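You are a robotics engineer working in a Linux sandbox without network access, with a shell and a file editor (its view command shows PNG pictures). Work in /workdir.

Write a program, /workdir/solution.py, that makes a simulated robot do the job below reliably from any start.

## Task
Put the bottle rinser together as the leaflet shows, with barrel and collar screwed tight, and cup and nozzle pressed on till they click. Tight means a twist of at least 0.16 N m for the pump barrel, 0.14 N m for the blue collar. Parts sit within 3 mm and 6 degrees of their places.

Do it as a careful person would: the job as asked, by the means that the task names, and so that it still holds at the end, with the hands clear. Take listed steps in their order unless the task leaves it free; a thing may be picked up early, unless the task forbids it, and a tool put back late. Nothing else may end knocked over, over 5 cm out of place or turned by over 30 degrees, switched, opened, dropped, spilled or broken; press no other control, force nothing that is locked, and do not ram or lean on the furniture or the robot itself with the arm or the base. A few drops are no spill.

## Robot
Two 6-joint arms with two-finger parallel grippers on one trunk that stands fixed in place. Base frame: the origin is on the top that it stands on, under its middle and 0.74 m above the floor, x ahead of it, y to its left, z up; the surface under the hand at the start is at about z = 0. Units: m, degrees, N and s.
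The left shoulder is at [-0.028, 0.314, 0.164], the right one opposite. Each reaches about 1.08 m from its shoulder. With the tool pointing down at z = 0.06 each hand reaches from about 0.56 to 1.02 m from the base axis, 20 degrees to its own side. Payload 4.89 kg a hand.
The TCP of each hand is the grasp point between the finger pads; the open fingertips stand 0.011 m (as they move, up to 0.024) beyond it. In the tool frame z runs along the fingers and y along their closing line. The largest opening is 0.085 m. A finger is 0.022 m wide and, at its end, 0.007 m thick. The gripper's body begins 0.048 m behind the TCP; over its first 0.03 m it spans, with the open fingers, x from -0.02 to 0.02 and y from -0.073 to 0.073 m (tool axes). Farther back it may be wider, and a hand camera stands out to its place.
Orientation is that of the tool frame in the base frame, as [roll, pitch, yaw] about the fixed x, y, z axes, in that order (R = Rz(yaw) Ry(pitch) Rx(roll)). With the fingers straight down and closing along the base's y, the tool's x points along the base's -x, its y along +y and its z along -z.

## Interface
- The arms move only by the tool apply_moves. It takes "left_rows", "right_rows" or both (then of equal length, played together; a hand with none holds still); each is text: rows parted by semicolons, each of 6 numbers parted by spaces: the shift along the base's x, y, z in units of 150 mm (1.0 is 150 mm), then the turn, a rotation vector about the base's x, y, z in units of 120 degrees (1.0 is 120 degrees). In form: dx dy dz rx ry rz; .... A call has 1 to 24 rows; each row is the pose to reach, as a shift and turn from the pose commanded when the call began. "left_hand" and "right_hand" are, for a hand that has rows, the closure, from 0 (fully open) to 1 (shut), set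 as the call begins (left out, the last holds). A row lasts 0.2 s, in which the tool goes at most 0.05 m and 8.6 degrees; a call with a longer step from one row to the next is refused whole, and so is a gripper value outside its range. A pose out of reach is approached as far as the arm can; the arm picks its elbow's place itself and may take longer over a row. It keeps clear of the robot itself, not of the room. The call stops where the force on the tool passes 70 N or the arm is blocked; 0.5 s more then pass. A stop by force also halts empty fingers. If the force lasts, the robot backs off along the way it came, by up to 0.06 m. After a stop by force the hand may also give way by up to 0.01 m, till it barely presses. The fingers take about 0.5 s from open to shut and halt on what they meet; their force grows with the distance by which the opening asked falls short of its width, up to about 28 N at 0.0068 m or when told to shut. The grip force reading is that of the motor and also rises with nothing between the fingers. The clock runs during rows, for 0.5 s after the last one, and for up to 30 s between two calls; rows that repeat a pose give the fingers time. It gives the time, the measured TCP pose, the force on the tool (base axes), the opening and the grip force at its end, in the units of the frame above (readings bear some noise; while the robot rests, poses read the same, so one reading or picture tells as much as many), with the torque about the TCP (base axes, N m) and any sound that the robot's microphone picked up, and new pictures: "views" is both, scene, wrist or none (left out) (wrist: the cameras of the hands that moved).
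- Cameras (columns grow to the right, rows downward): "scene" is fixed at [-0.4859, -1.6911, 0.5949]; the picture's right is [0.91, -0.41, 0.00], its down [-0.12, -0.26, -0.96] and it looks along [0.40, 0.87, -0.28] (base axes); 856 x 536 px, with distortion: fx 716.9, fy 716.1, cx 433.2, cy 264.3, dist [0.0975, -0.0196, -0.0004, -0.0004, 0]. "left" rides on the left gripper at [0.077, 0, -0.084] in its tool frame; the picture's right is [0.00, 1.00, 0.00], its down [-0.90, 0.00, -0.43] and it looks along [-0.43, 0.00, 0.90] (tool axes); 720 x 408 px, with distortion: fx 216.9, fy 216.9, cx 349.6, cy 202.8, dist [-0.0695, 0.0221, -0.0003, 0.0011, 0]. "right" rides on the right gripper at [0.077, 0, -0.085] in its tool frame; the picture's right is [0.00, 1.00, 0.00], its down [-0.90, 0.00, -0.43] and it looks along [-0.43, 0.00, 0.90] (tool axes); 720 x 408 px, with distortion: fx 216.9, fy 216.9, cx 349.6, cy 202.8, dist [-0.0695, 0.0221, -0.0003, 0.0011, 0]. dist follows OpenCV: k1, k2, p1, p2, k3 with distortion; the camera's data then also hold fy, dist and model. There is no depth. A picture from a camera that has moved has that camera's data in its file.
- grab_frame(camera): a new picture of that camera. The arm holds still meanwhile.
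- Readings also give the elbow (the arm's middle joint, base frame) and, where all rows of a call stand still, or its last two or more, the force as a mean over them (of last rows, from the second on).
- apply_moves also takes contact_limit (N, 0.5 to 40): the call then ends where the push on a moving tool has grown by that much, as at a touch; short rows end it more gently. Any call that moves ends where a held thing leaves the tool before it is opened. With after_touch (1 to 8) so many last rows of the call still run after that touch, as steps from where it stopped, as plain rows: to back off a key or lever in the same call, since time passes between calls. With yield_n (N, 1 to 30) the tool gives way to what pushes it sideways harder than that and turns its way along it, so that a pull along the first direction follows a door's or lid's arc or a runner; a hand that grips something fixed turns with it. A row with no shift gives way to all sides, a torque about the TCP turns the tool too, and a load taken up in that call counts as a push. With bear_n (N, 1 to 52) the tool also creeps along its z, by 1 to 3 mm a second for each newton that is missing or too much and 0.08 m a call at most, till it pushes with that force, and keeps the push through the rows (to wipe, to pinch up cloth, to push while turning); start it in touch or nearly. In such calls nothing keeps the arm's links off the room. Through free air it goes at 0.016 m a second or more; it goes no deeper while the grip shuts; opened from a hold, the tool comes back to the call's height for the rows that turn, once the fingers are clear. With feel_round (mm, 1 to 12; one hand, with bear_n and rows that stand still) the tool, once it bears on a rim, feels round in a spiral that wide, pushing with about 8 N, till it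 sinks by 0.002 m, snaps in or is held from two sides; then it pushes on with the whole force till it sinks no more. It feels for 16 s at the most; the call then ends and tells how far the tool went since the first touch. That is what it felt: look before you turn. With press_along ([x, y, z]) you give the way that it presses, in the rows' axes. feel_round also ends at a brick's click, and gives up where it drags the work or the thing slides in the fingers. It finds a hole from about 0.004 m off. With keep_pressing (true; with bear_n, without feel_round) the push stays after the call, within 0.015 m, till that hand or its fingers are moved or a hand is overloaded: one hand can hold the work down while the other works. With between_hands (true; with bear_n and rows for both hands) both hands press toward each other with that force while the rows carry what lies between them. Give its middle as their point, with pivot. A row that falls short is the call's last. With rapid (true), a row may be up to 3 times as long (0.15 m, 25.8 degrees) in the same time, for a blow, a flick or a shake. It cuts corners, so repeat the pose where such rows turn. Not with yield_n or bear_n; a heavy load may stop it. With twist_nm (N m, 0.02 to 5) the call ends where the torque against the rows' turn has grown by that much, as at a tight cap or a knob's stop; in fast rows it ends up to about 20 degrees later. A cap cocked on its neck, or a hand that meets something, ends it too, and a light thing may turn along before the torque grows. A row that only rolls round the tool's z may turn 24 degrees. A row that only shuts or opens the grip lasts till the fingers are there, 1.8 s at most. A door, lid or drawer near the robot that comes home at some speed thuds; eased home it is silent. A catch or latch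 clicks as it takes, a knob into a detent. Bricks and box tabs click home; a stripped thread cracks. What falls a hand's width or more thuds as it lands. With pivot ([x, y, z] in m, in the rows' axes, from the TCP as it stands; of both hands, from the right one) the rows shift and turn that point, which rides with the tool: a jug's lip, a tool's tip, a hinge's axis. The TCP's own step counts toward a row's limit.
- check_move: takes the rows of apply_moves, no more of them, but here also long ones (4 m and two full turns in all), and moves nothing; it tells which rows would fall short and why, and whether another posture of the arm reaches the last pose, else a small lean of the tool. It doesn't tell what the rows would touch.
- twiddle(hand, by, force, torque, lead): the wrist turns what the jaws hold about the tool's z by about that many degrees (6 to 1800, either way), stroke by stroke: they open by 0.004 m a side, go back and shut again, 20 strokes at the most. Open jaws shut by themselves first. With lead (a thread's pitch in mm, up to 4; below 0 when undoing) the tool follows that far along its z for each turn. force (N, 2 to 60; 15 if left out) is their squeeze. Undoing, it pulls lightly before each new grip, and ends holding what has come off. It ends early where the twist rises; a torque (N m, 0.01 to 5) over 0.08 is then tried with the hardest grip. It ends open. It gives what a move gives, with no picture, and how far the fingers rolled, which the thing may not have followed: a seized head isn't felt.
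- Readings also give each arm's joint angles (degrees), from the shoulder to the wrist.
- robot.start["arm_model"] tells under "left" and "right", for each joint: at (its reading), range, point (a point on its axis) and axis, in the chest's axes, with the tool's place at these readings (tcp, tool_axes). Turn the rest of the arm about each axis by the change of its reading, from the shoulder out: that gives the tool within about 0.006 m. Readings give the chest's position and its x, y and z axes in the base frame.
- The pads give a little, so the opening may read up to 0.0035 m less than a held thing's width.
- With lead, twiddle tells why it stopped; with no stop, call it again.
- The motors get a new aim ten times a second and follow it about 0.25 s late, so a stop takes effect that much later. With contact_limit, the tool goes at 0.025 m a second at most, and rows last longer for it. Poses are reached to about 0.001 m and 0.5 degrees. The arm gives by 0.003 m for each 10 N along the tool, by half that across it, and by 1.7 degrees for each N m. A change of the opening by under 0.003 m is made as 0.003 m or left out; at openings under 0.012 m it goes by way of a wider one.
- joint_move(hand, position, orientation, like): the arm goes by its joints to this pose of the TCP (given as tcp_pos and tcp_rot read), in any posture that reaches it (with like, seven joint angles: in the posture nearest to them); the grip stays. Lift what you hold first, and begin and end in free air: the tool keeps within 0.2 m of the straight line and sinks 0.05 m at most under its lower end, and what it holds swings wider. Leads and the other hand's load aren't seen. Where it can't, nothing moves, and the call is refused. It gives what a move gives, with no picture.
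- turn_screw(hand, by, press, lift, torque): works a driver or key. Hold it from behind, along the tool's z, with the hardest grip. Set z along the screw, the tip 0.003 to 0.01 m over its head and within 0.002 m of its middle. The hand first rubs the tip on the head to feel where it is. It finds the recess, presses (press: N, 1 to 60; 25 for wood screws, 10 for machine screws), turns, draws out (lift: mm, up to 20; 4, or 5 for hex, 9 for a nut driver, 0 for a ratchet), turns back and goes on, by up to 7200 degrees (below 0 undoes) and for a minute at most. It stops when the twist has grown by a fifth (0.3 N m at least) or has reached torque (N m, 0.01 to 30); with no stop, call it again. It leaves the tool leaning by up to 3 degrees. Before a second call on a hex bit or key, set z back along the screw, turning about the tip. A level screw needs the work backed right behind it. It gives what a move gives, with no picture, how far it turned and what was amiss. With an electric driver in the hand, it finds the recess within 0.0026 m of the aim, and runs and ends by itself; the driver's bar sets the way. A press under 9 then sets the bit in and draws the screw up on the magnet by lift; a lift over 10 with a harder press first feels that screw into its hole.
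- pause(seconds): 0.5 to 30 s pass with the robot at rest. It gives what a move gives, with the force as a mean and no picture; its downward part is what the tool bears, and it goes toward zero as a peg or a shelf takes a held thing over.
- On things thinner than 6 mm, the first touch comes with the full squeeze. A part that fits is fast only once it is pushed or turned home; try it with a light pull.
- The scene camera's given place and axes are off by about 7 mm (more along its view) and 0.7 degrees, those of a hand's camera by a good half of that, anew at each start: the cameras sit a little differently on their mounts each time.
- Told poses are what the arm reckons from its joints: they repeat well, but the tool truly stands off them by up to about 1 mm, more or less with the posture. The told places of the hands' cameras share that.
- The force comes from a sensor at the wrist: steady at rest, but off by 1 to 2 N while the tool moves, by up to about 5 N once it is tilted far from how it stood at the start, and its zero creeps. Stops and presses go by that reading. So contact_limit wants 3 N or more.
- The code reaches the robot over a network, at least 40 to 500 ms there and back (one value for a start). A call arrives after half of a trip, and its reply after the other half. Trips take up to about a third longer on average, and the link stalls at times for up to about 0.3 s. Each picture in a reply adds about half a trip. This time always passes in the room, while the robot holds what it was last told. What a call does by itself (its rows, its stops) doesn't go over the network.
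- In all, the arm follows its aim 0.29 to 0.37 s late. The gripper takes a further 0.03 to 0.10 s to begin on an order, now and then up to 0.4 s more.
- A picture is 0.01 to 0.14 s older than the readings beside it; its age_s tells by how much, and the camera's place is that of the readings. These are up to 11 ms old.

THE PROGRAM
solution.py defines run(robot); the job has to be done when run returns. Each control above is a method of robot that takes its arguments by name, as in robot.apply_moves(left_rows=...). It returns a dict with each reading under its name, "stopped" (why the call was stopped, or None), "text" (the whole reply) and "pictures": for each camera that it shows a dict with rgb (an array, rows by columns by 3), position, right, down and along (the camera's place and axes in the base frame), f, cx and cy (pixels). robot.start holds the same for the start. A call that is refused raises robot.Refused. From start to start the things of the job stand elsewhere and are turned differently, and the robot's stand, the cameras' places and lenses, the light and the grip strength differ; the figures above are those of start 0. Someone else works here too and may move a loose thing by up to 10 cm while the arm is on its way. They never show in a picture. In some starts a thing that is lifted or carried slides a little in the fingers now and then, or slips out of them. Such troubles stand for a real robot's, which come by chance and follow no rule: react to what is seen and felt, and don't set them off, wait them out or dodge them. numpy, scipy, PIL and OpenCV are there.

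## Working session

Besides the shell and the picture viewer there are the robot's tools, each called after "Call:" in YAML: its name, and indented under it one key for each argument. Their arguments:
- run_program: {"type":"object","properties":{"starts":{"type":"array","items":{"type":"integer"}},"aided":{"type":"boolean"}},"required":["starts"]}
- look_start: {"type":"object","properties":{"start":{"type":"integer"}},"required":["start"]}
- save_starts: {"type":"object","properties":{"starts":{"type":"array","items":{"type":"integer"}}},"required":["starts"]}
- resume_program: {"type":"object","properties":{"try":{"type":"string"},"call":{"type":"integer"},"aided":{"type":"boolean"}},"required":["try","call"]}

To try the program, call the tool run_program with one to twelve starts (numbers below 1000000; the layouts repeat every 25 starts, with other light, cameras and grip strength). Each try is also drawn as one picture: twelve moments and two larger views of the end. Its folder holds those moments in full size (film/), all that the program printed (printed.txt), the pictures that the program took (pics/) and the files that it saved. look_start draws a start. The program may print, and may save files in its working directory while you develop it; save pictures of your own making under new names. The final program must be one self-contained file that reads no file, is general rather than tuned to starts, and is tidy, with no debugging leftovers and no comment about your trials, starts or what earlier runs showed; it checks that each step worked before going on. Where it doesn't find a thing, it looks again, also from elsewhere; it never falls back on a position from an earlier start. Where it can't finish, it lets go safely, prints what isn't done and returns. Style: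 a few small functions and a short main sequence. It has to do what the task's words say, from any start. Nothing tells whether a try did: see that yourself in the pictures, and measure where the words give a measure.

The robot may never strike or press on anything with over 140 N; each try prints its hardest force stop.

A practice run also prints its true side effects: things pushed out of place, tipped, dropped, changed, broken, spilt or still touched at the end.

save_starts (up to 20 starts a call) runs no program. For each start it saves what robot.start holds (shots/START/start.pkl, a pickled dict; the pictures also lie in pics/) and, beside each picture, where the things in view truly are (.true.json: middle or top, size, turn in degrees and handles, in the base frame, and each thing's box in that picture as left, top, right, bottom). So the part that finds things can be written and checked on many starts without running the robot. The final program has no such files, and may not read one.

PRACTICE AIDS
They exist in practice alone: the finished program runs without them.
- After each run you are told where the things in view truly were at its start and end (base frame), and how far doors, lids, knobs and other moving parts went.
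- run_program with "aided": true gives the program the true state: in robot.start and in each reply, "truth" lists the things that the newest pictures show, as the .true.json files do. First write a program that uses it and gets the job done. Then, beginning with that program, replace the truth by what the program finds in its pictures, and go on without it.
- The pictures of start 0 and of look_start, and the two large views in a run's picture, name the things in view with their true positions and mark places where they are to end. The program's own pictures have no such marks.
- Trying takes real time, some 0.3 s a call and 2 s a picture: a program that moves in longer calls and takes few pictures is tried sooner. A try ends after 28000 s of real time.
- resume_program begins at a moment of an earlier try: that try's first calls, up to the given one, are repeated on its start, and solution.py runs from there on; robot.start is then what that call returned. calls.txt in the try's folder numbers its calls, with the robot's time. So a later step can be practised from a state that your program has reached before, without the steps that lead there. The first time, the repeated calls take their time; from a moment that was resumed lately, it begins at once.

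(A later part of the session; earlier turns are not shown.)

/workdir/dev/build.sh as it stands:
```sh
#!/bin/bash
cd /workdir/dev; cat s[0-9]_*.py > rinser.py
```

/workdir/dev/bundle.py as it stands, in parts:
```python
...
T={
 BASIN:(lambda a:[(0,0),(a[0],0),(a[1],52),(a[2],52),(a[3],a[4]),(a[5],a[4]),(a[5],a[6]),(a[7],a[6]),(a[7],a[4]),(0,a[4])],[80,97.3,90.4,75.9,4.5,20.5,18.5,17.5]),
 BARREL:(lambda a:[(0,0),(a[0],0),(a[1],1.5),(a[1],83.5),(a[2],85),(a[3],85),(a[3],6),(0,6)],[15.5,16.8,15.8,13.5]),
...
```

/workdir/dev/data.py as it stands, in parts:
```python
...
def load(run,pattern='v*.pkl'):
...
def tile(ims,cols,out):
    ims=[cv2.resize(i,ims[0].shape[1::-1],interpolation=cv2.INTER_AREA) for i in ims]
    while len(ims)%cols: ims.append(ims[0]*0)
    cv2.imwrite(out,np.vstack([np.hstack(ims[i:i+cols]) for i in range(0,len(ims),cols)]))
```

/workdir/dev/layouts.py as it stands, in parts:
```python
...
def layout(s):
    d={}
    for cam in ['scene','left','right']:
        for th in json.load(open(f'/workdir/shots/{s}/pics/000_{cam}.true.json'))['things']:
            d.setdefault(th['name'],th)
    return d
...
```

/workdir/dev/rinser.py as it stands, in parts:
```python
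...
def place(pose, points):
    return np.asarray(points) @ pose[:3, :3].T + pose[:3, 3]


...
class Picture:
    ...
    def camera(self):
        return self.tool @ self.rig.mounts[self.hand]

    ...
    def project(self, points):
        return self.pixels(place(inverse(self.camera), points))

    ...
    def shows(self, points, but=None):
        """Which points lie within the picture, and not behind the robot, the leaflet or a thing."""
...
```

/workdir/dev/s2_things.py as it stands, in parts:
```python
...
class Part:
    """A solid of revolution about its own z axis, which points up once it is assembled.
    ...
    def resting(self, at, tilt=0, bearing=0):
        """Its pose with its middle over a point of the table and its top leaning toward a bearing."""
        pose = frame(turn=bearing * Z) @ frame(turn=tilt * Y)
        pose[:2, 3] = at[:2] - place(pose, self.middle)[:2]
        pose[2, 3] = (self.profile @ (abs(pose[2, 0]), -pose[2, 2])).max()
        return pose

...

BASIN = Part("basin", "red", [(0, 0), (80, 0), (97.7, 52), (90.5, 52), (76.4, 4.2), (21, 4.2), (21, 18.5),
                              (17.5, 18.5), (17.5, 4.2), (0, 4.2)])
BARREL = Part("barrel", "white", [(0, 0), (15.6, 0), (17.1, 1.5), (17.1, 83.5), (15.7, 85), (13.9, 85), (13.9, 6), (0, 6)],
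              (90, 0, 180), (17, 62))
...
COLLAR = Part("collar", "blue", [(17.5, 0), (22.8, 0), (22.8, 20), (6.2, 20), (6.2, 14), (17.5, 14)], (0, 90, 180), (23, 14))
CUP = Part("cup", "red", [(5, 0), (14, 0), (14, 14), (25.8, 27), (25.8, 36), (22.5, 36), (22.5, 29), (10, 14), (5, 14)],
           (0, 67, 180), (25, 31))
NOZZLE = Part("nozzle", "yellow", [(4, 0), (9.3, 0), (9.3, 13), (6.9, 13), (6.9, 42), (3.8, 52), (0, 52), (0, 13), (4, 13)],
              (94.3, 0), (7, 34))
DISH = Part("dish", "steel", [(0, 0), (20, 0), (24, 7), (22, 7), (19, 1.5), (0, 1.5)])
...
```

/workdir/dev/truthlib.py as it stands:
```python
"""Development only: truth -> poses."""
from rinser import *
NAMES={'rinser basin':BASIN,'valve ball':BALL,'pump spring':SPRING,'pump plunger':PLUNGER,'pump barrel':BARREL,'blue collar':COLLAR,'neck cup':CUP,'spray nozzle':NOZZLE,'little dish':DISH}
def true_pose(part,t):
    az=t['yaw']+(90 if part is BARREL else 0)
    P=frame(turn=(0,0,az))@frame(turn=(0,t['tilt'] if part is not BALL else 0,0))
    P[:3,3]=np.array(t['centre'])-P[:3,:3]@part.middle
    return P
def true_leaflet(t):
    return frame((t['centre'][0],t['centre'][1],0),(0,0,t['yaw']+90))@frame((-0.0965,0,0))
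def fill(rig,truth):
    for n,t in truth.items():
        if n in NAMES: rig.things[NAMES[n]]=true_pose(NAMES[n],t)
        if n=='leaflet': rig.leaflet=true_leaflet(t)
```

View /tmp/a.png

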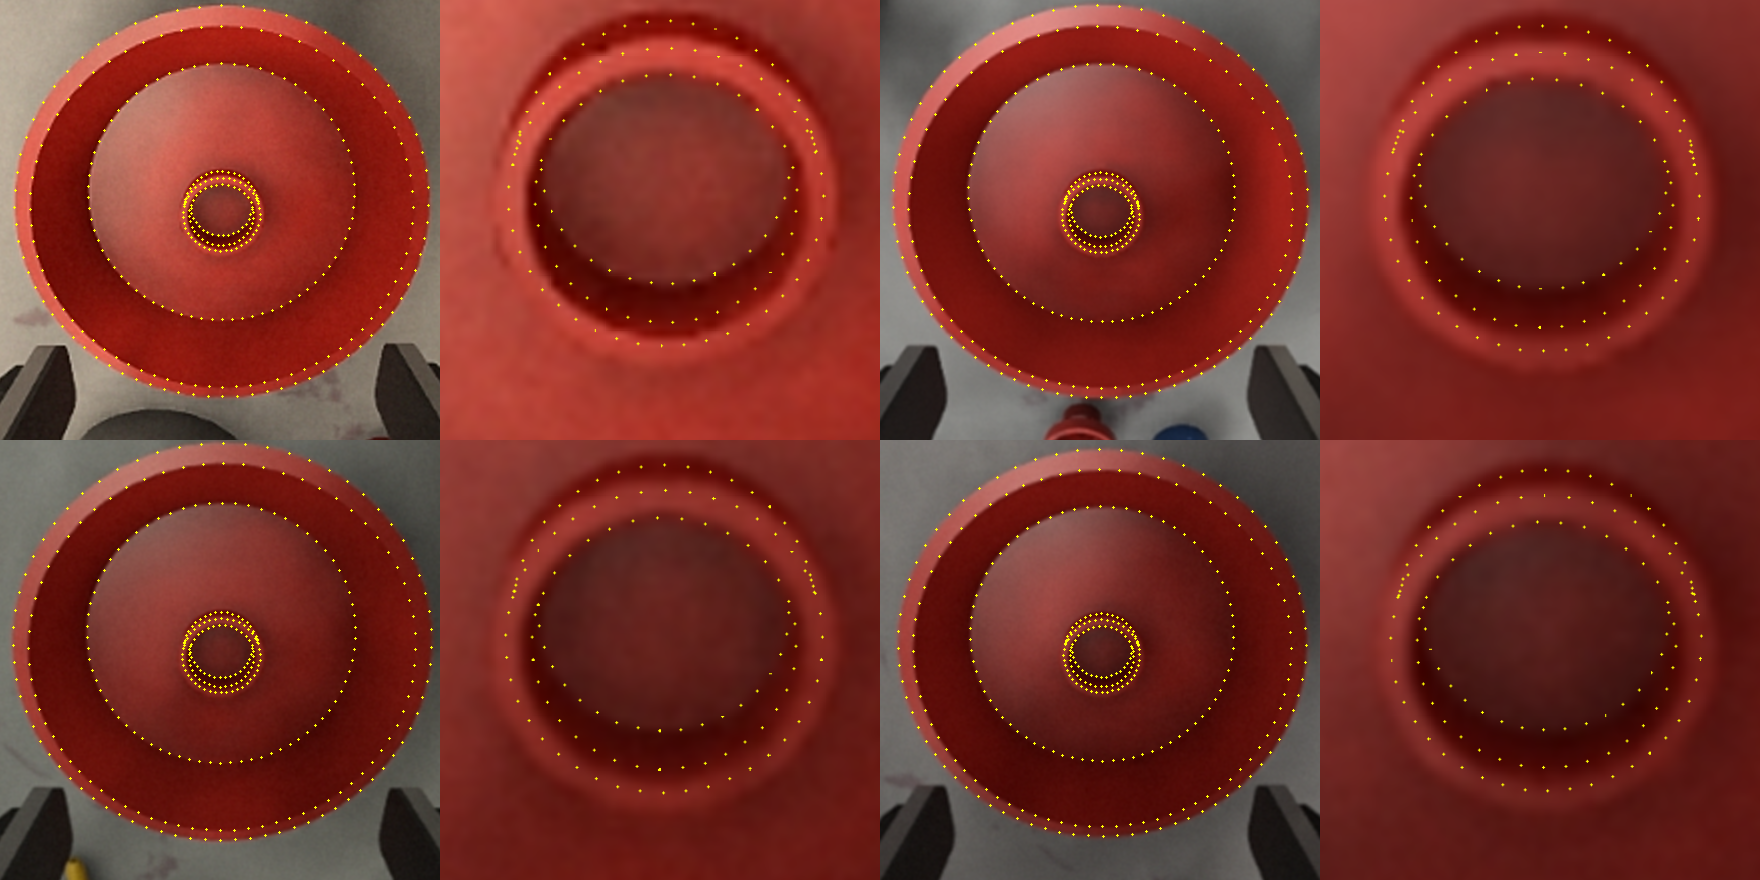

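```bash
cd /workdir/dev; sed -i 's/\[80,97.3,90.4,75.9,4.5,20.5,18.5,17.5\]/[80,97.6,90.5,76.2,4.3,23.2,19.5,18.5]/' bundle.py; python bundle.py | head -20
```

```text
basin [[0.0, 0.0], [78.5, 0.0], [97.9, 52.0], [90.6, 52.0], [76.4, 4.4], [22.7, 4.4], [22.7, 20.5], [18.6, 20.5], [18.6, 4.4], [0.0, 4.4]] rms 0.27 share 0.68
barrel [[0.0, 0.0], [15.6, 0.0], [17.2, 1.5], [17.2, 83.5], [15.7, 85.0], [14.0, 85.0], [14.0, 6.0], [0.0, 6.0]] rms 0.36 share 0.62
plunger [[0.0, 0.0], [11.2, 0.0], [12.5, 2.0], [12.5, 13.8], [5.9, 13.8], [5.9, 55.0], [4.9, 55.0], [4.9, 68.9], [3.5, 68.9], [3.5, 80.0], [2.3, 82.0], [0.0, 82.0]] rms 0.34 share 0.62
collar [[17.5, 0.0], [22.8, 0.0], [22.8, 20.0], [6.2, 20.0], [6.2, 14.0], [17.5, 14.0]] rms 0.30 share 0.69
cup [[4.8, 0.0], [14.2, 0.0], [14.2, 13.9], [25.9, 27.1], [25.9, 36.0], [22.5, 36.0], [22.4, 29.0], [10.0, 13.9], [4.8, 13.9]] rms 0.30 share 0.70
nozzle [[4.0, 0.0], [9.3, 0.0], [9.3, 13.1], [6.9, 13.1], [6.9, 42.1], [3.8, 52.0], [0.0, 52.0], [0.0, 13.0], [4.0, 13.0]] rms 0.34 share 0.65
94.22481102226226
25 l [ 1.1 -0.7  2.4] [-0.32 -0.01  0.1 ] bas 0.0,-1.0 plu 0.5,-0.1 bar 0.8,0.5 col 0.4,-0.7 cup 0.3,0.2 noz 0.3,-1.4 [265, 0]
27 l [0.  3.4 1.5] [ 0.2  -0.09  0.31] bas 0.0,-0.7 plu -0.5,-0.1 bar 0.5,-0.3 col 0.2,0.0 cup -0.4,0.1 noz -0.3,-0.1 [265, 0]
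28 l [-1.2 -2.   3.4] [0.07 0.32 0.09] bas -0.1,-0.2 plu 0.2,-0.7 bar -0.1,-0.3 col 0.2,0.2 cup 0.1,-0.1 noz -0.3,-0.4 [265, 0]
29 l [ 1.7  1.5 -1.4] [ 0.24 -0.07  0.49] bas -0.2,0.3 plu -0.0,-0.3 bar 0.4,-0.6 col 0.3,0.5 cup -0.5,0.4 noz -0.6,0.3 [265, 0]
30 r [-0.3 -0.1 -9.5] [-0.11  0.27  0.2 ] bas -0.3,-0.5 plu -0.4,-0.1 bar -0.8,-0.6 col -0.4,-0.1 cup -0.2,0.3 noz -1.1,0.1 [85, 0]
31 l [ 0.3 -0.6  4.9] [ 0.06 -0.12 -0.05] bas 0.5,-0.7 plu 0.1,-0.7 bar 0.5,-0.4 cup 0.0,-1.3 noz -0.9,-0.8 col -0.5,-0.3 [85, 0]
32 l [-0.2  0.1  6.5] [-0.01 -0.17 -0.15] bas -0.6,-0.7 plu 0.0,-0.1 bar -0.1,-0.3 col -0.9,-0.5 cup -0.6,0.1 noz -0.1,-0.2 [85, 0]
34 l [-1.2 -0.7 -4.2] [0.07 0.11 0.04] bas 0.3,-0.0 plu 0.4,0.2 bar 0.1,-0.0 col -0.0,0.0 cup -0.2,0.4 noz -0.0,0.1 [265, 0]
35 l [-0.7  0.1 -1. ] [-0.05 -0.29  0.19] bas 0.1,1.2 plu -0.5,0.3 bar -0.1,0.5 col 0.8,0.9 cup 1.0,0.6 noz 0.7,0.8 [266, 0]
36 r [ 2.4  5.2 -3.8] [-0.3   0.13  0.02] bas 0.1,0.1 plu -0.1,0.7 bar -0.7,-0.0 col 0.3,0.5 cup -0.2,0.2 noz -0.5,0.0 [85, 0]
43 r [-3.  -0.9 -1.5] [ 0.11 -0.03 -0.09] bas 0.3,0.3 plu 0.3,-0.4 bar -0.2,-0.2 col 0.1,0.4 cup -0.2,0.6 noz 0.3,-0.2 [266, 0]
48 r [-0.1 -3.2 -3.1] [-0.29 -0.19 -0.33] bas 0.1,0.1 plu -0.3,0.3 bar -0.8,0.4 col 0.2,0.3 cup 0.3,0.2 noz -0.7,-0.2 [86, 0]
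```

```bash
cd /workdir/dev; python - <<'E'
s=open('s2_things.py').read()
a=s.index('BASIN = Part'); b=s.index('BARREL = Part')
new='''BASIN = Part("basin", "red", [(0, 0), (80, 0), (97.9, 52), (90.6, 52), (76.4, 4.4), (22.7, 4.4), (22.7, 20.5),
                              (18.6, 20.5), (18.6, 4.4), (0, 4.4)])
'''
s=s[:a]+new+s[b:]
s=s.replace("(17.1, 1.5), (17.1, 83.5)","(17.2, 1.5), (17.2, 83.5)").replace("(13.9, 85), (13.9, 6)","(14, 85), (14, 6)").replace("(14, 0), (14, 14), (25.8, 27), (25.8, 36)","(14.2, 0), (14.2, 14), (25.9, 27), (25.9, 36)").replace("(94.3, 0)","(94.2, 0)")
open('s2_things.py','w').write(s)
E
./build.sh; cat > /tmp/v.py <<'E'
import sys; sys.path.insert(0,'/workdir/dev')
from data import *
rig,pics=load(sys.argv[1])
tile([p.raw[:,:,::-1] for p in pics if p.tag.startswith('survey')][:8],2,'/tmp/a.png')
E
python /tmp/v.py 013_start25
```

```text
(no output)
```

View /tmp/a.png

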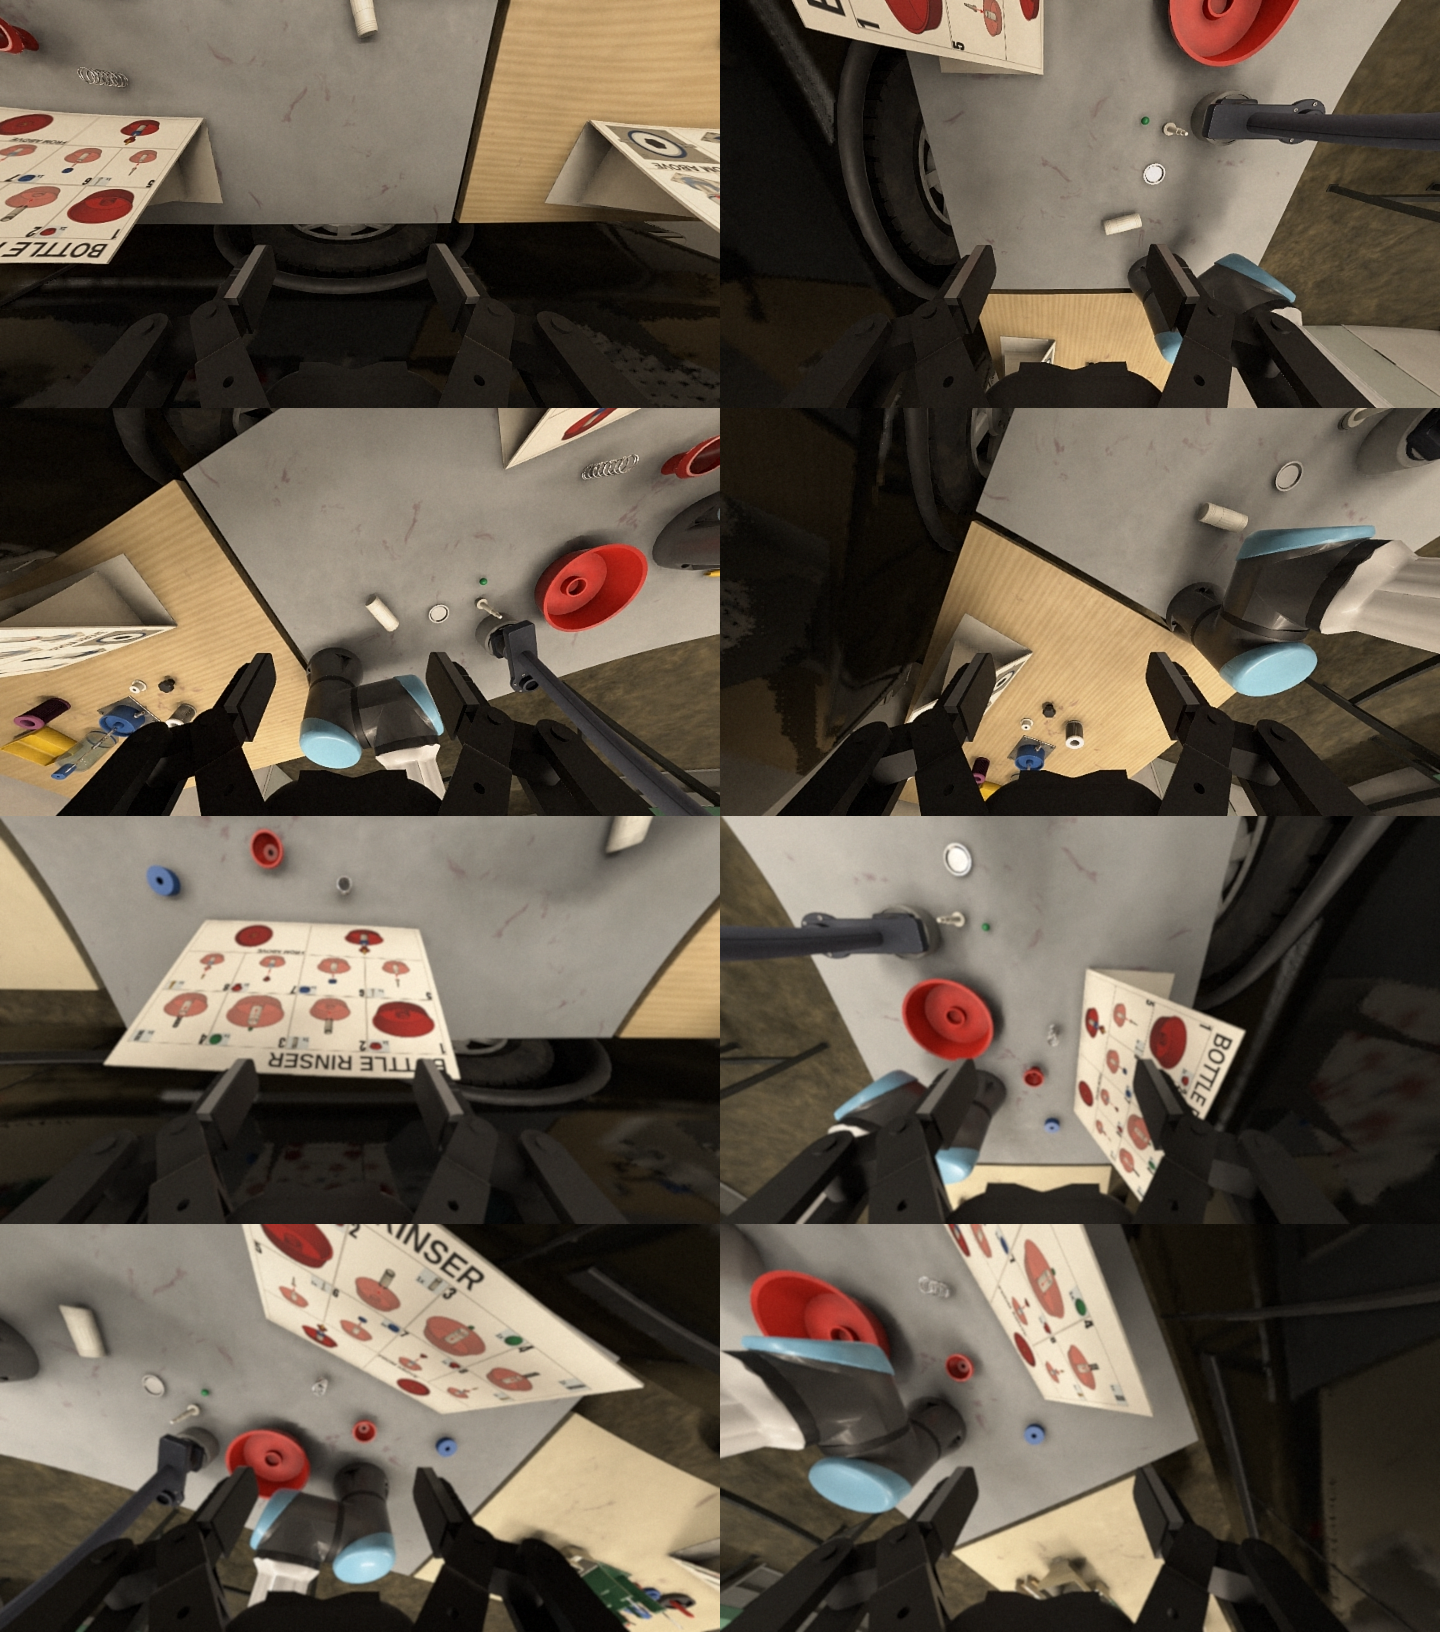

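```bash
cd /workdir/dev; cat > /tmp/v.py <<'E'
import sys; sys.path.insert(0,'/workdir/dev')
from data import *
B=pickle.load(open('/workdir/dev/bundle.pkl','rb'))
def crop(p,pt,half,scale):
    c=p.project(pt); x0,y0=int(c[0])-half,int(c[1])-half
    A=np.array([[scale,0,-x0*scale],[0,scale,-y0*scale]],float)
    return cv2.warpAffine(np.ascontiguousarray(p.raw[:,:,::-1]),A,(2*half*scale,)*2,flags=cv2.INTER_CUBIC)
rows={n:[] for n in ('spring','barrel','plunger')}
for run in B:
    h,m,st=B[run]; rig,pics=load(run); rig.mounts[h]=m; tr=pics[-1].truth
    for n,t in tr.items():
        part=NAMES.get(n)
        if part and part.name in rows:
            p=[p for p in pics if p.tag==part.name]
            rows[part.name].append(crop(p[0],np.array(t['centre']),{'barrel':70}.get(part.name,48),3) if p else np.zeros((288,288,3),np.uint8))
tile(sum(rows.values(),[]),6,'/tmp/a.png')
E
python /tmp/v.py
```

```text
(no output)
```

View /tmp/a.png

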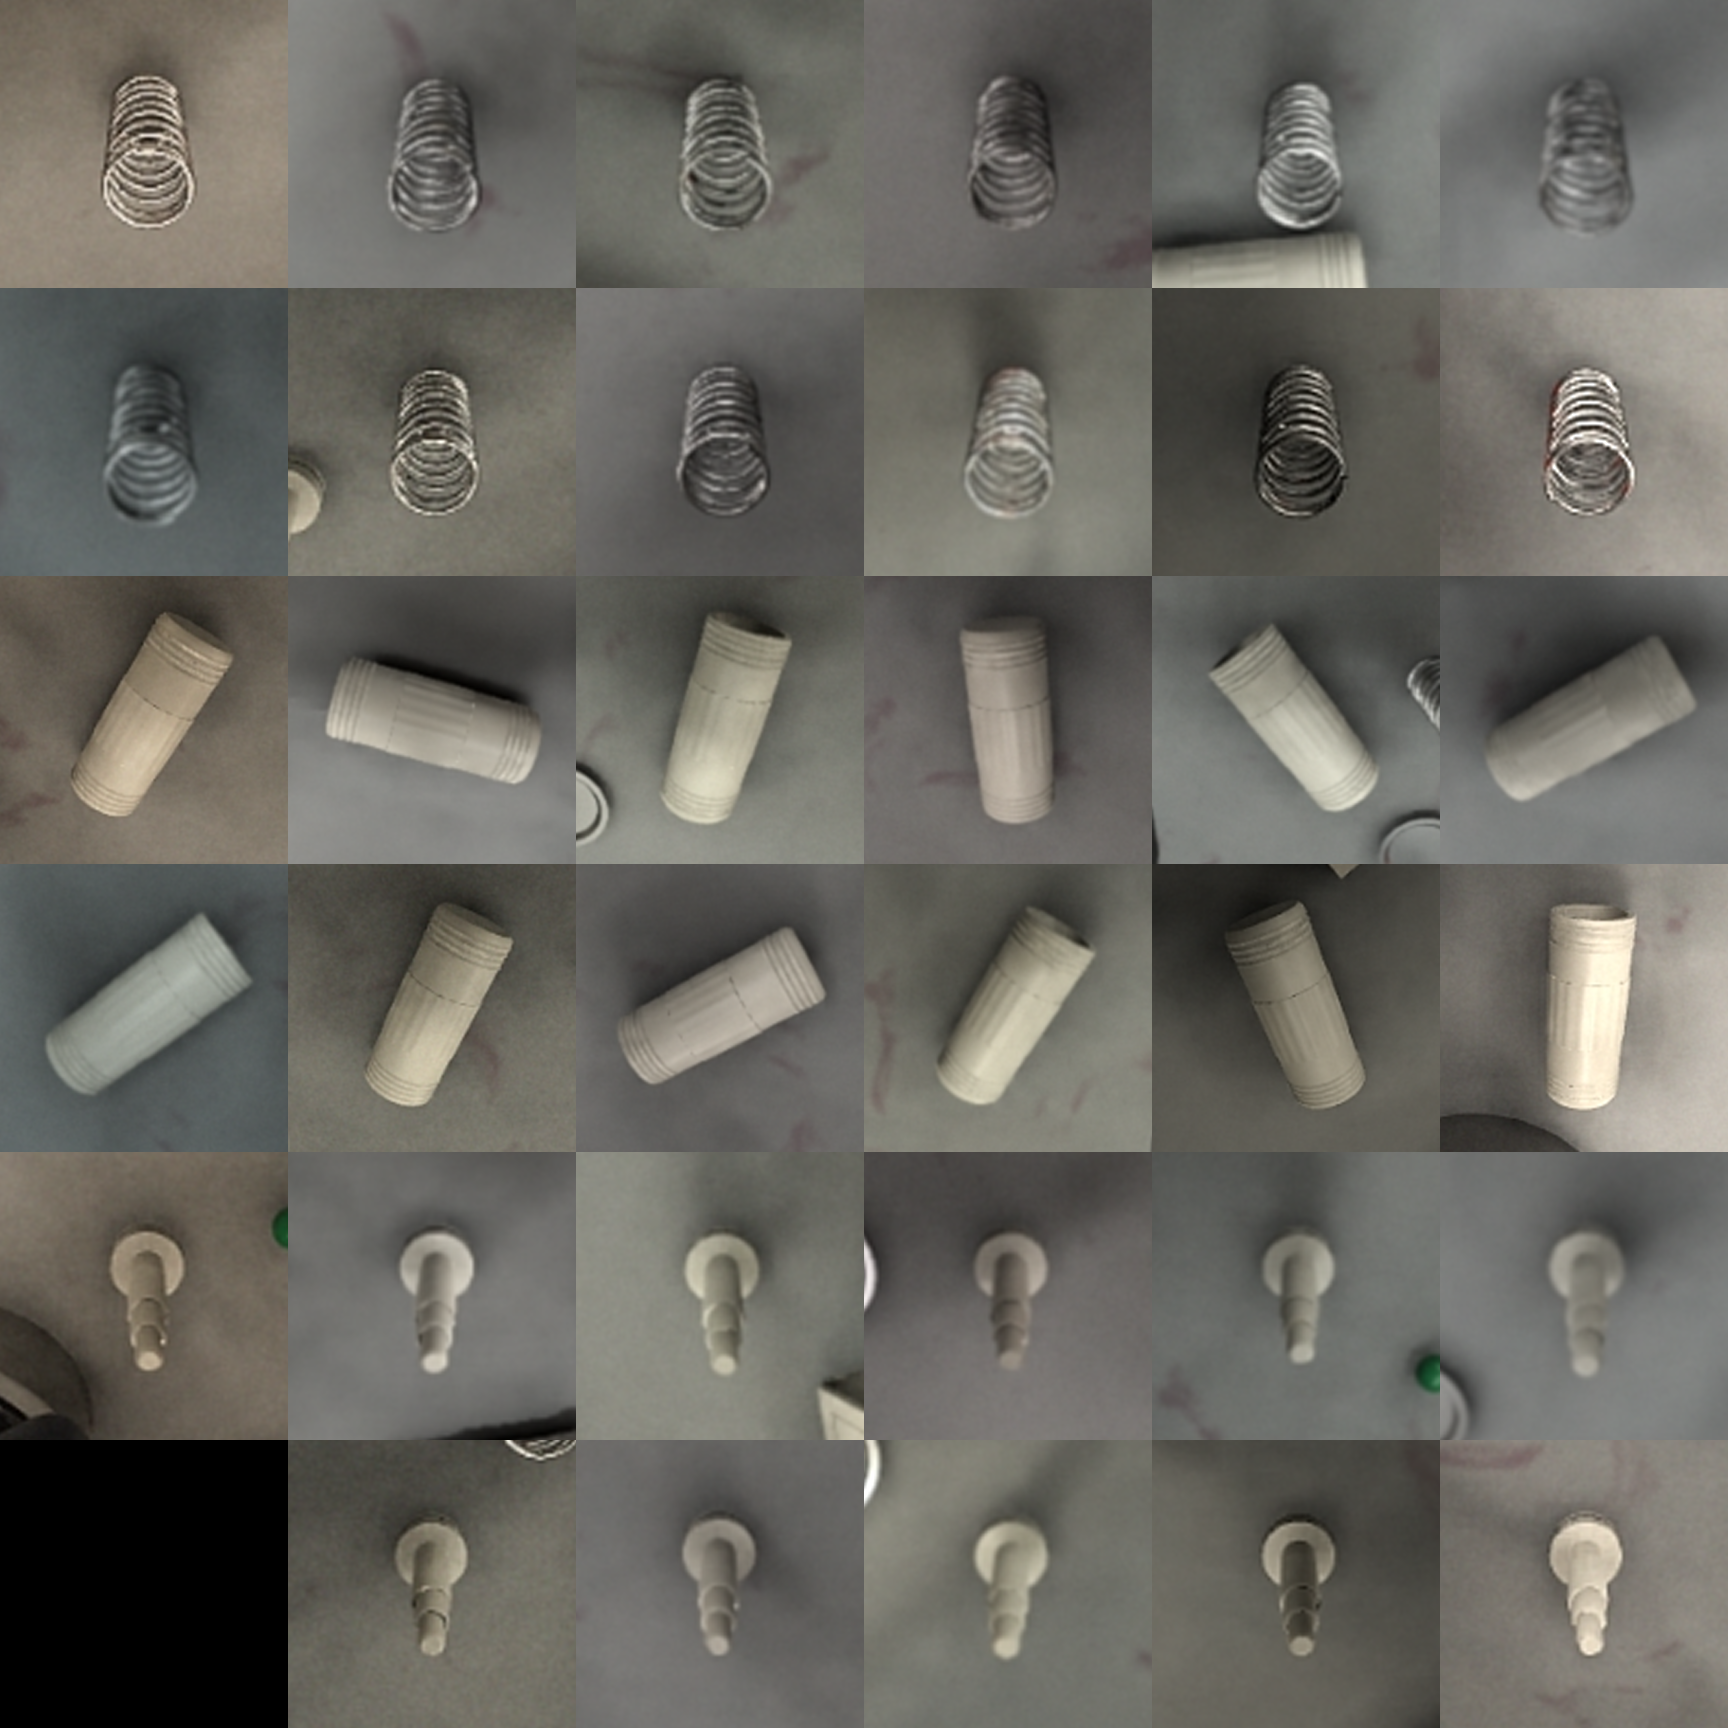

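```bash
cd /workdir/dev; cat > /tmp/v.py <<'E'
import sys; sys.path.insert(0,'/workdir/dev')
from data import *
B=pickle.load(open('/workdir/dev/bundle.pkl','rb'))
rows=[]
for run in B:
    h,m,st=B[run]; rig,pics=load(run); rig.mounts[h]=m; tr=pics[-1].truth
    x=st['barrel']; P=BARREL.resting(x[:2],90,x[2]); row=[]
    for z,sg in ((0,-1),(.085,1)):
        c=place(P,z*Z); L=[]
        for p in pics:
            if p.tag=='' or p.hand!=h: continue
            e=p.camera[:3,3]-c; d=np.linalg.norm(e); f=sg*e@P[:3,2]/d
            if f>.2 and p.shows(c[None])[0]: L.append((f/d**2,f,d,p))
        L.sort(key=lambda a:-a[0])
        for k in range(4):
            if k>=len(L): row.append(np.zeros((140,140,3),np.uint8)); continue
            _,f,d,p=L[k]; u=p.project(c); half=int(.035/d*217*1.3); x0,y0=u-half; s=70/half
            im=cv2.warpAffine(np.ascontiguousarray(p.raw[:,:,::-1]),np.array([[s,0,-x0*s],[0,s,-y0*s]]),(140,140),flags=cv2.INTER_CUBIC)
            cv2.putText(im,'%.2f %.2f'%(f,d),(2,12),0,.4,(0,255,255)); row.append(im)
    rows+=row
tile(rows,8,'/tmp/a.png')
E
python /tmp/v.py
```

```text
(no output)
```

View /tmp/a.png

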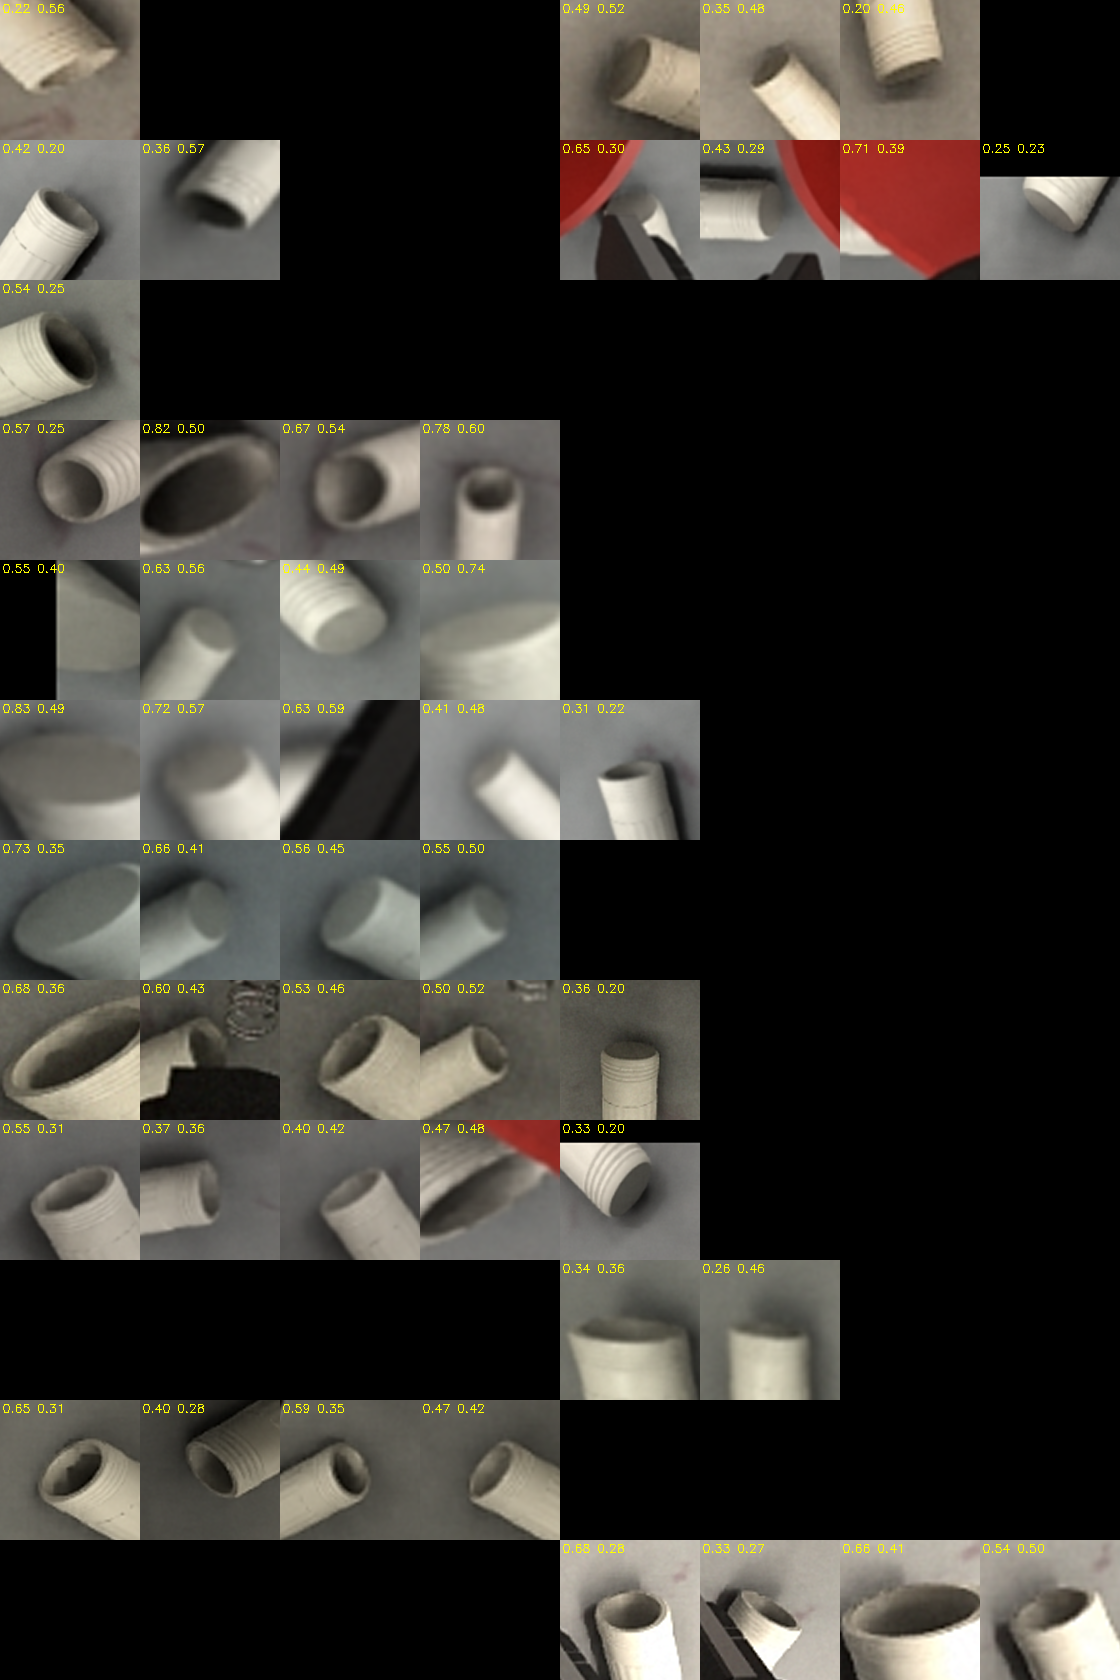

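```bash
cd /workdir/dev; cat > /tmp/v.py <<'E'
import sys; sys.path.insert(0,'/workdir/dev')
from data import *
import layouts
print([ (layouts.layout(s)['valve ball']['centre'][2]) for s in range(25) if 'valve ball' in layouts.layout(s)])
print([ (layouts.layout(s)['leaflet']['size'],layouts.layout(s)['leaflet']['yaw']) for s in range(25) if 'leaflet' in layouts.layout(s)])
B=pickle.load(open('/workdir/dev/bundle.pkl','rb'))
ims=[]
for run in list(B)[:6]:
    h,m,st=B[run]; rig,pics=load(run); rig.mounts[h]=m; tr=pics[-1].truth
    L=true_leaflet(tr['leaflet'])
    for p in pics:
        if p.hand==h and p.tag in('survey0','survey2') and len(ims)<6:
            im=p.raw[:,:,::-1].copy()
            C=np.array([(0,-.21,0),(0,.21,0),(.158,.21,.265),(.158,-.21,.265),(0,-.21,0),(.193,-.21,0),(.193,.21,0),(0,.21,0)])
            for a,b in zip(C,C[1:]):
                w=place(L,np.linspace(a,b,30))
                for u,v in p.project(w): cv2.circle(im,(int(u),int(v)),1,(0,255,0),-1)
            ims.append(im)
tile(ims,2,'/tmp/a.png')
E
python /tmp/v.py
```

```text
[0.008, 0.008, 0.008, 0.008, 0.008, 0.008, 0.008, 0.008, 0.008, 0.008, 0.008, 0.008, 0.008, 0.008, 0.008, 0.008, 0.008, 0.008, 0.008, 0.008, 0.008]
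[([0.42, 0.193, 0.265], -93.0), ([0.42, 0.193, 0.265], -92.0), ([0.42, 0.193, 0.265], -94.0), ([0.42, 0.193, 0.265], -93.0), ([0.42, 0.193, 0.265], -98.0), ([0.42, 0.193, 0.265], -96.0), ([0.42, 0.193, 0.265], -86.0), ([0.42, 0.193, 0.265], -92.0), ([0.42, 0.193, 0.265], -94.0), ([0.42, 0.193, 0.265], -93.0), ([0.42, 0.193, 0.265], -100.0), ([0.42, 0.193, 0.265], -89.0), ([0.42, 0.193, 0.265], -101.0), ([0.42, 0.193, 0.265], -92.0), ([0.42, 0.193, 0.265], -96.0), ([0.42, 0.193, 0.265], -92.0), ([0.42, 0.193, 0.265], -90.0), ([0.42, 0.193, 0.265], -94.0), ([0.42, 0.193, 0.265], -98.0), ([0.42, 0.193, 0.265], -89.0), ([0.42, 0.193, 0.265], -99.0), ([0.42, 0.193, 0.265], -95.0), ([0.42, 0.193, 0.265], -96.0), ([0.42, 0.193, 0.265], -96.0)]
```

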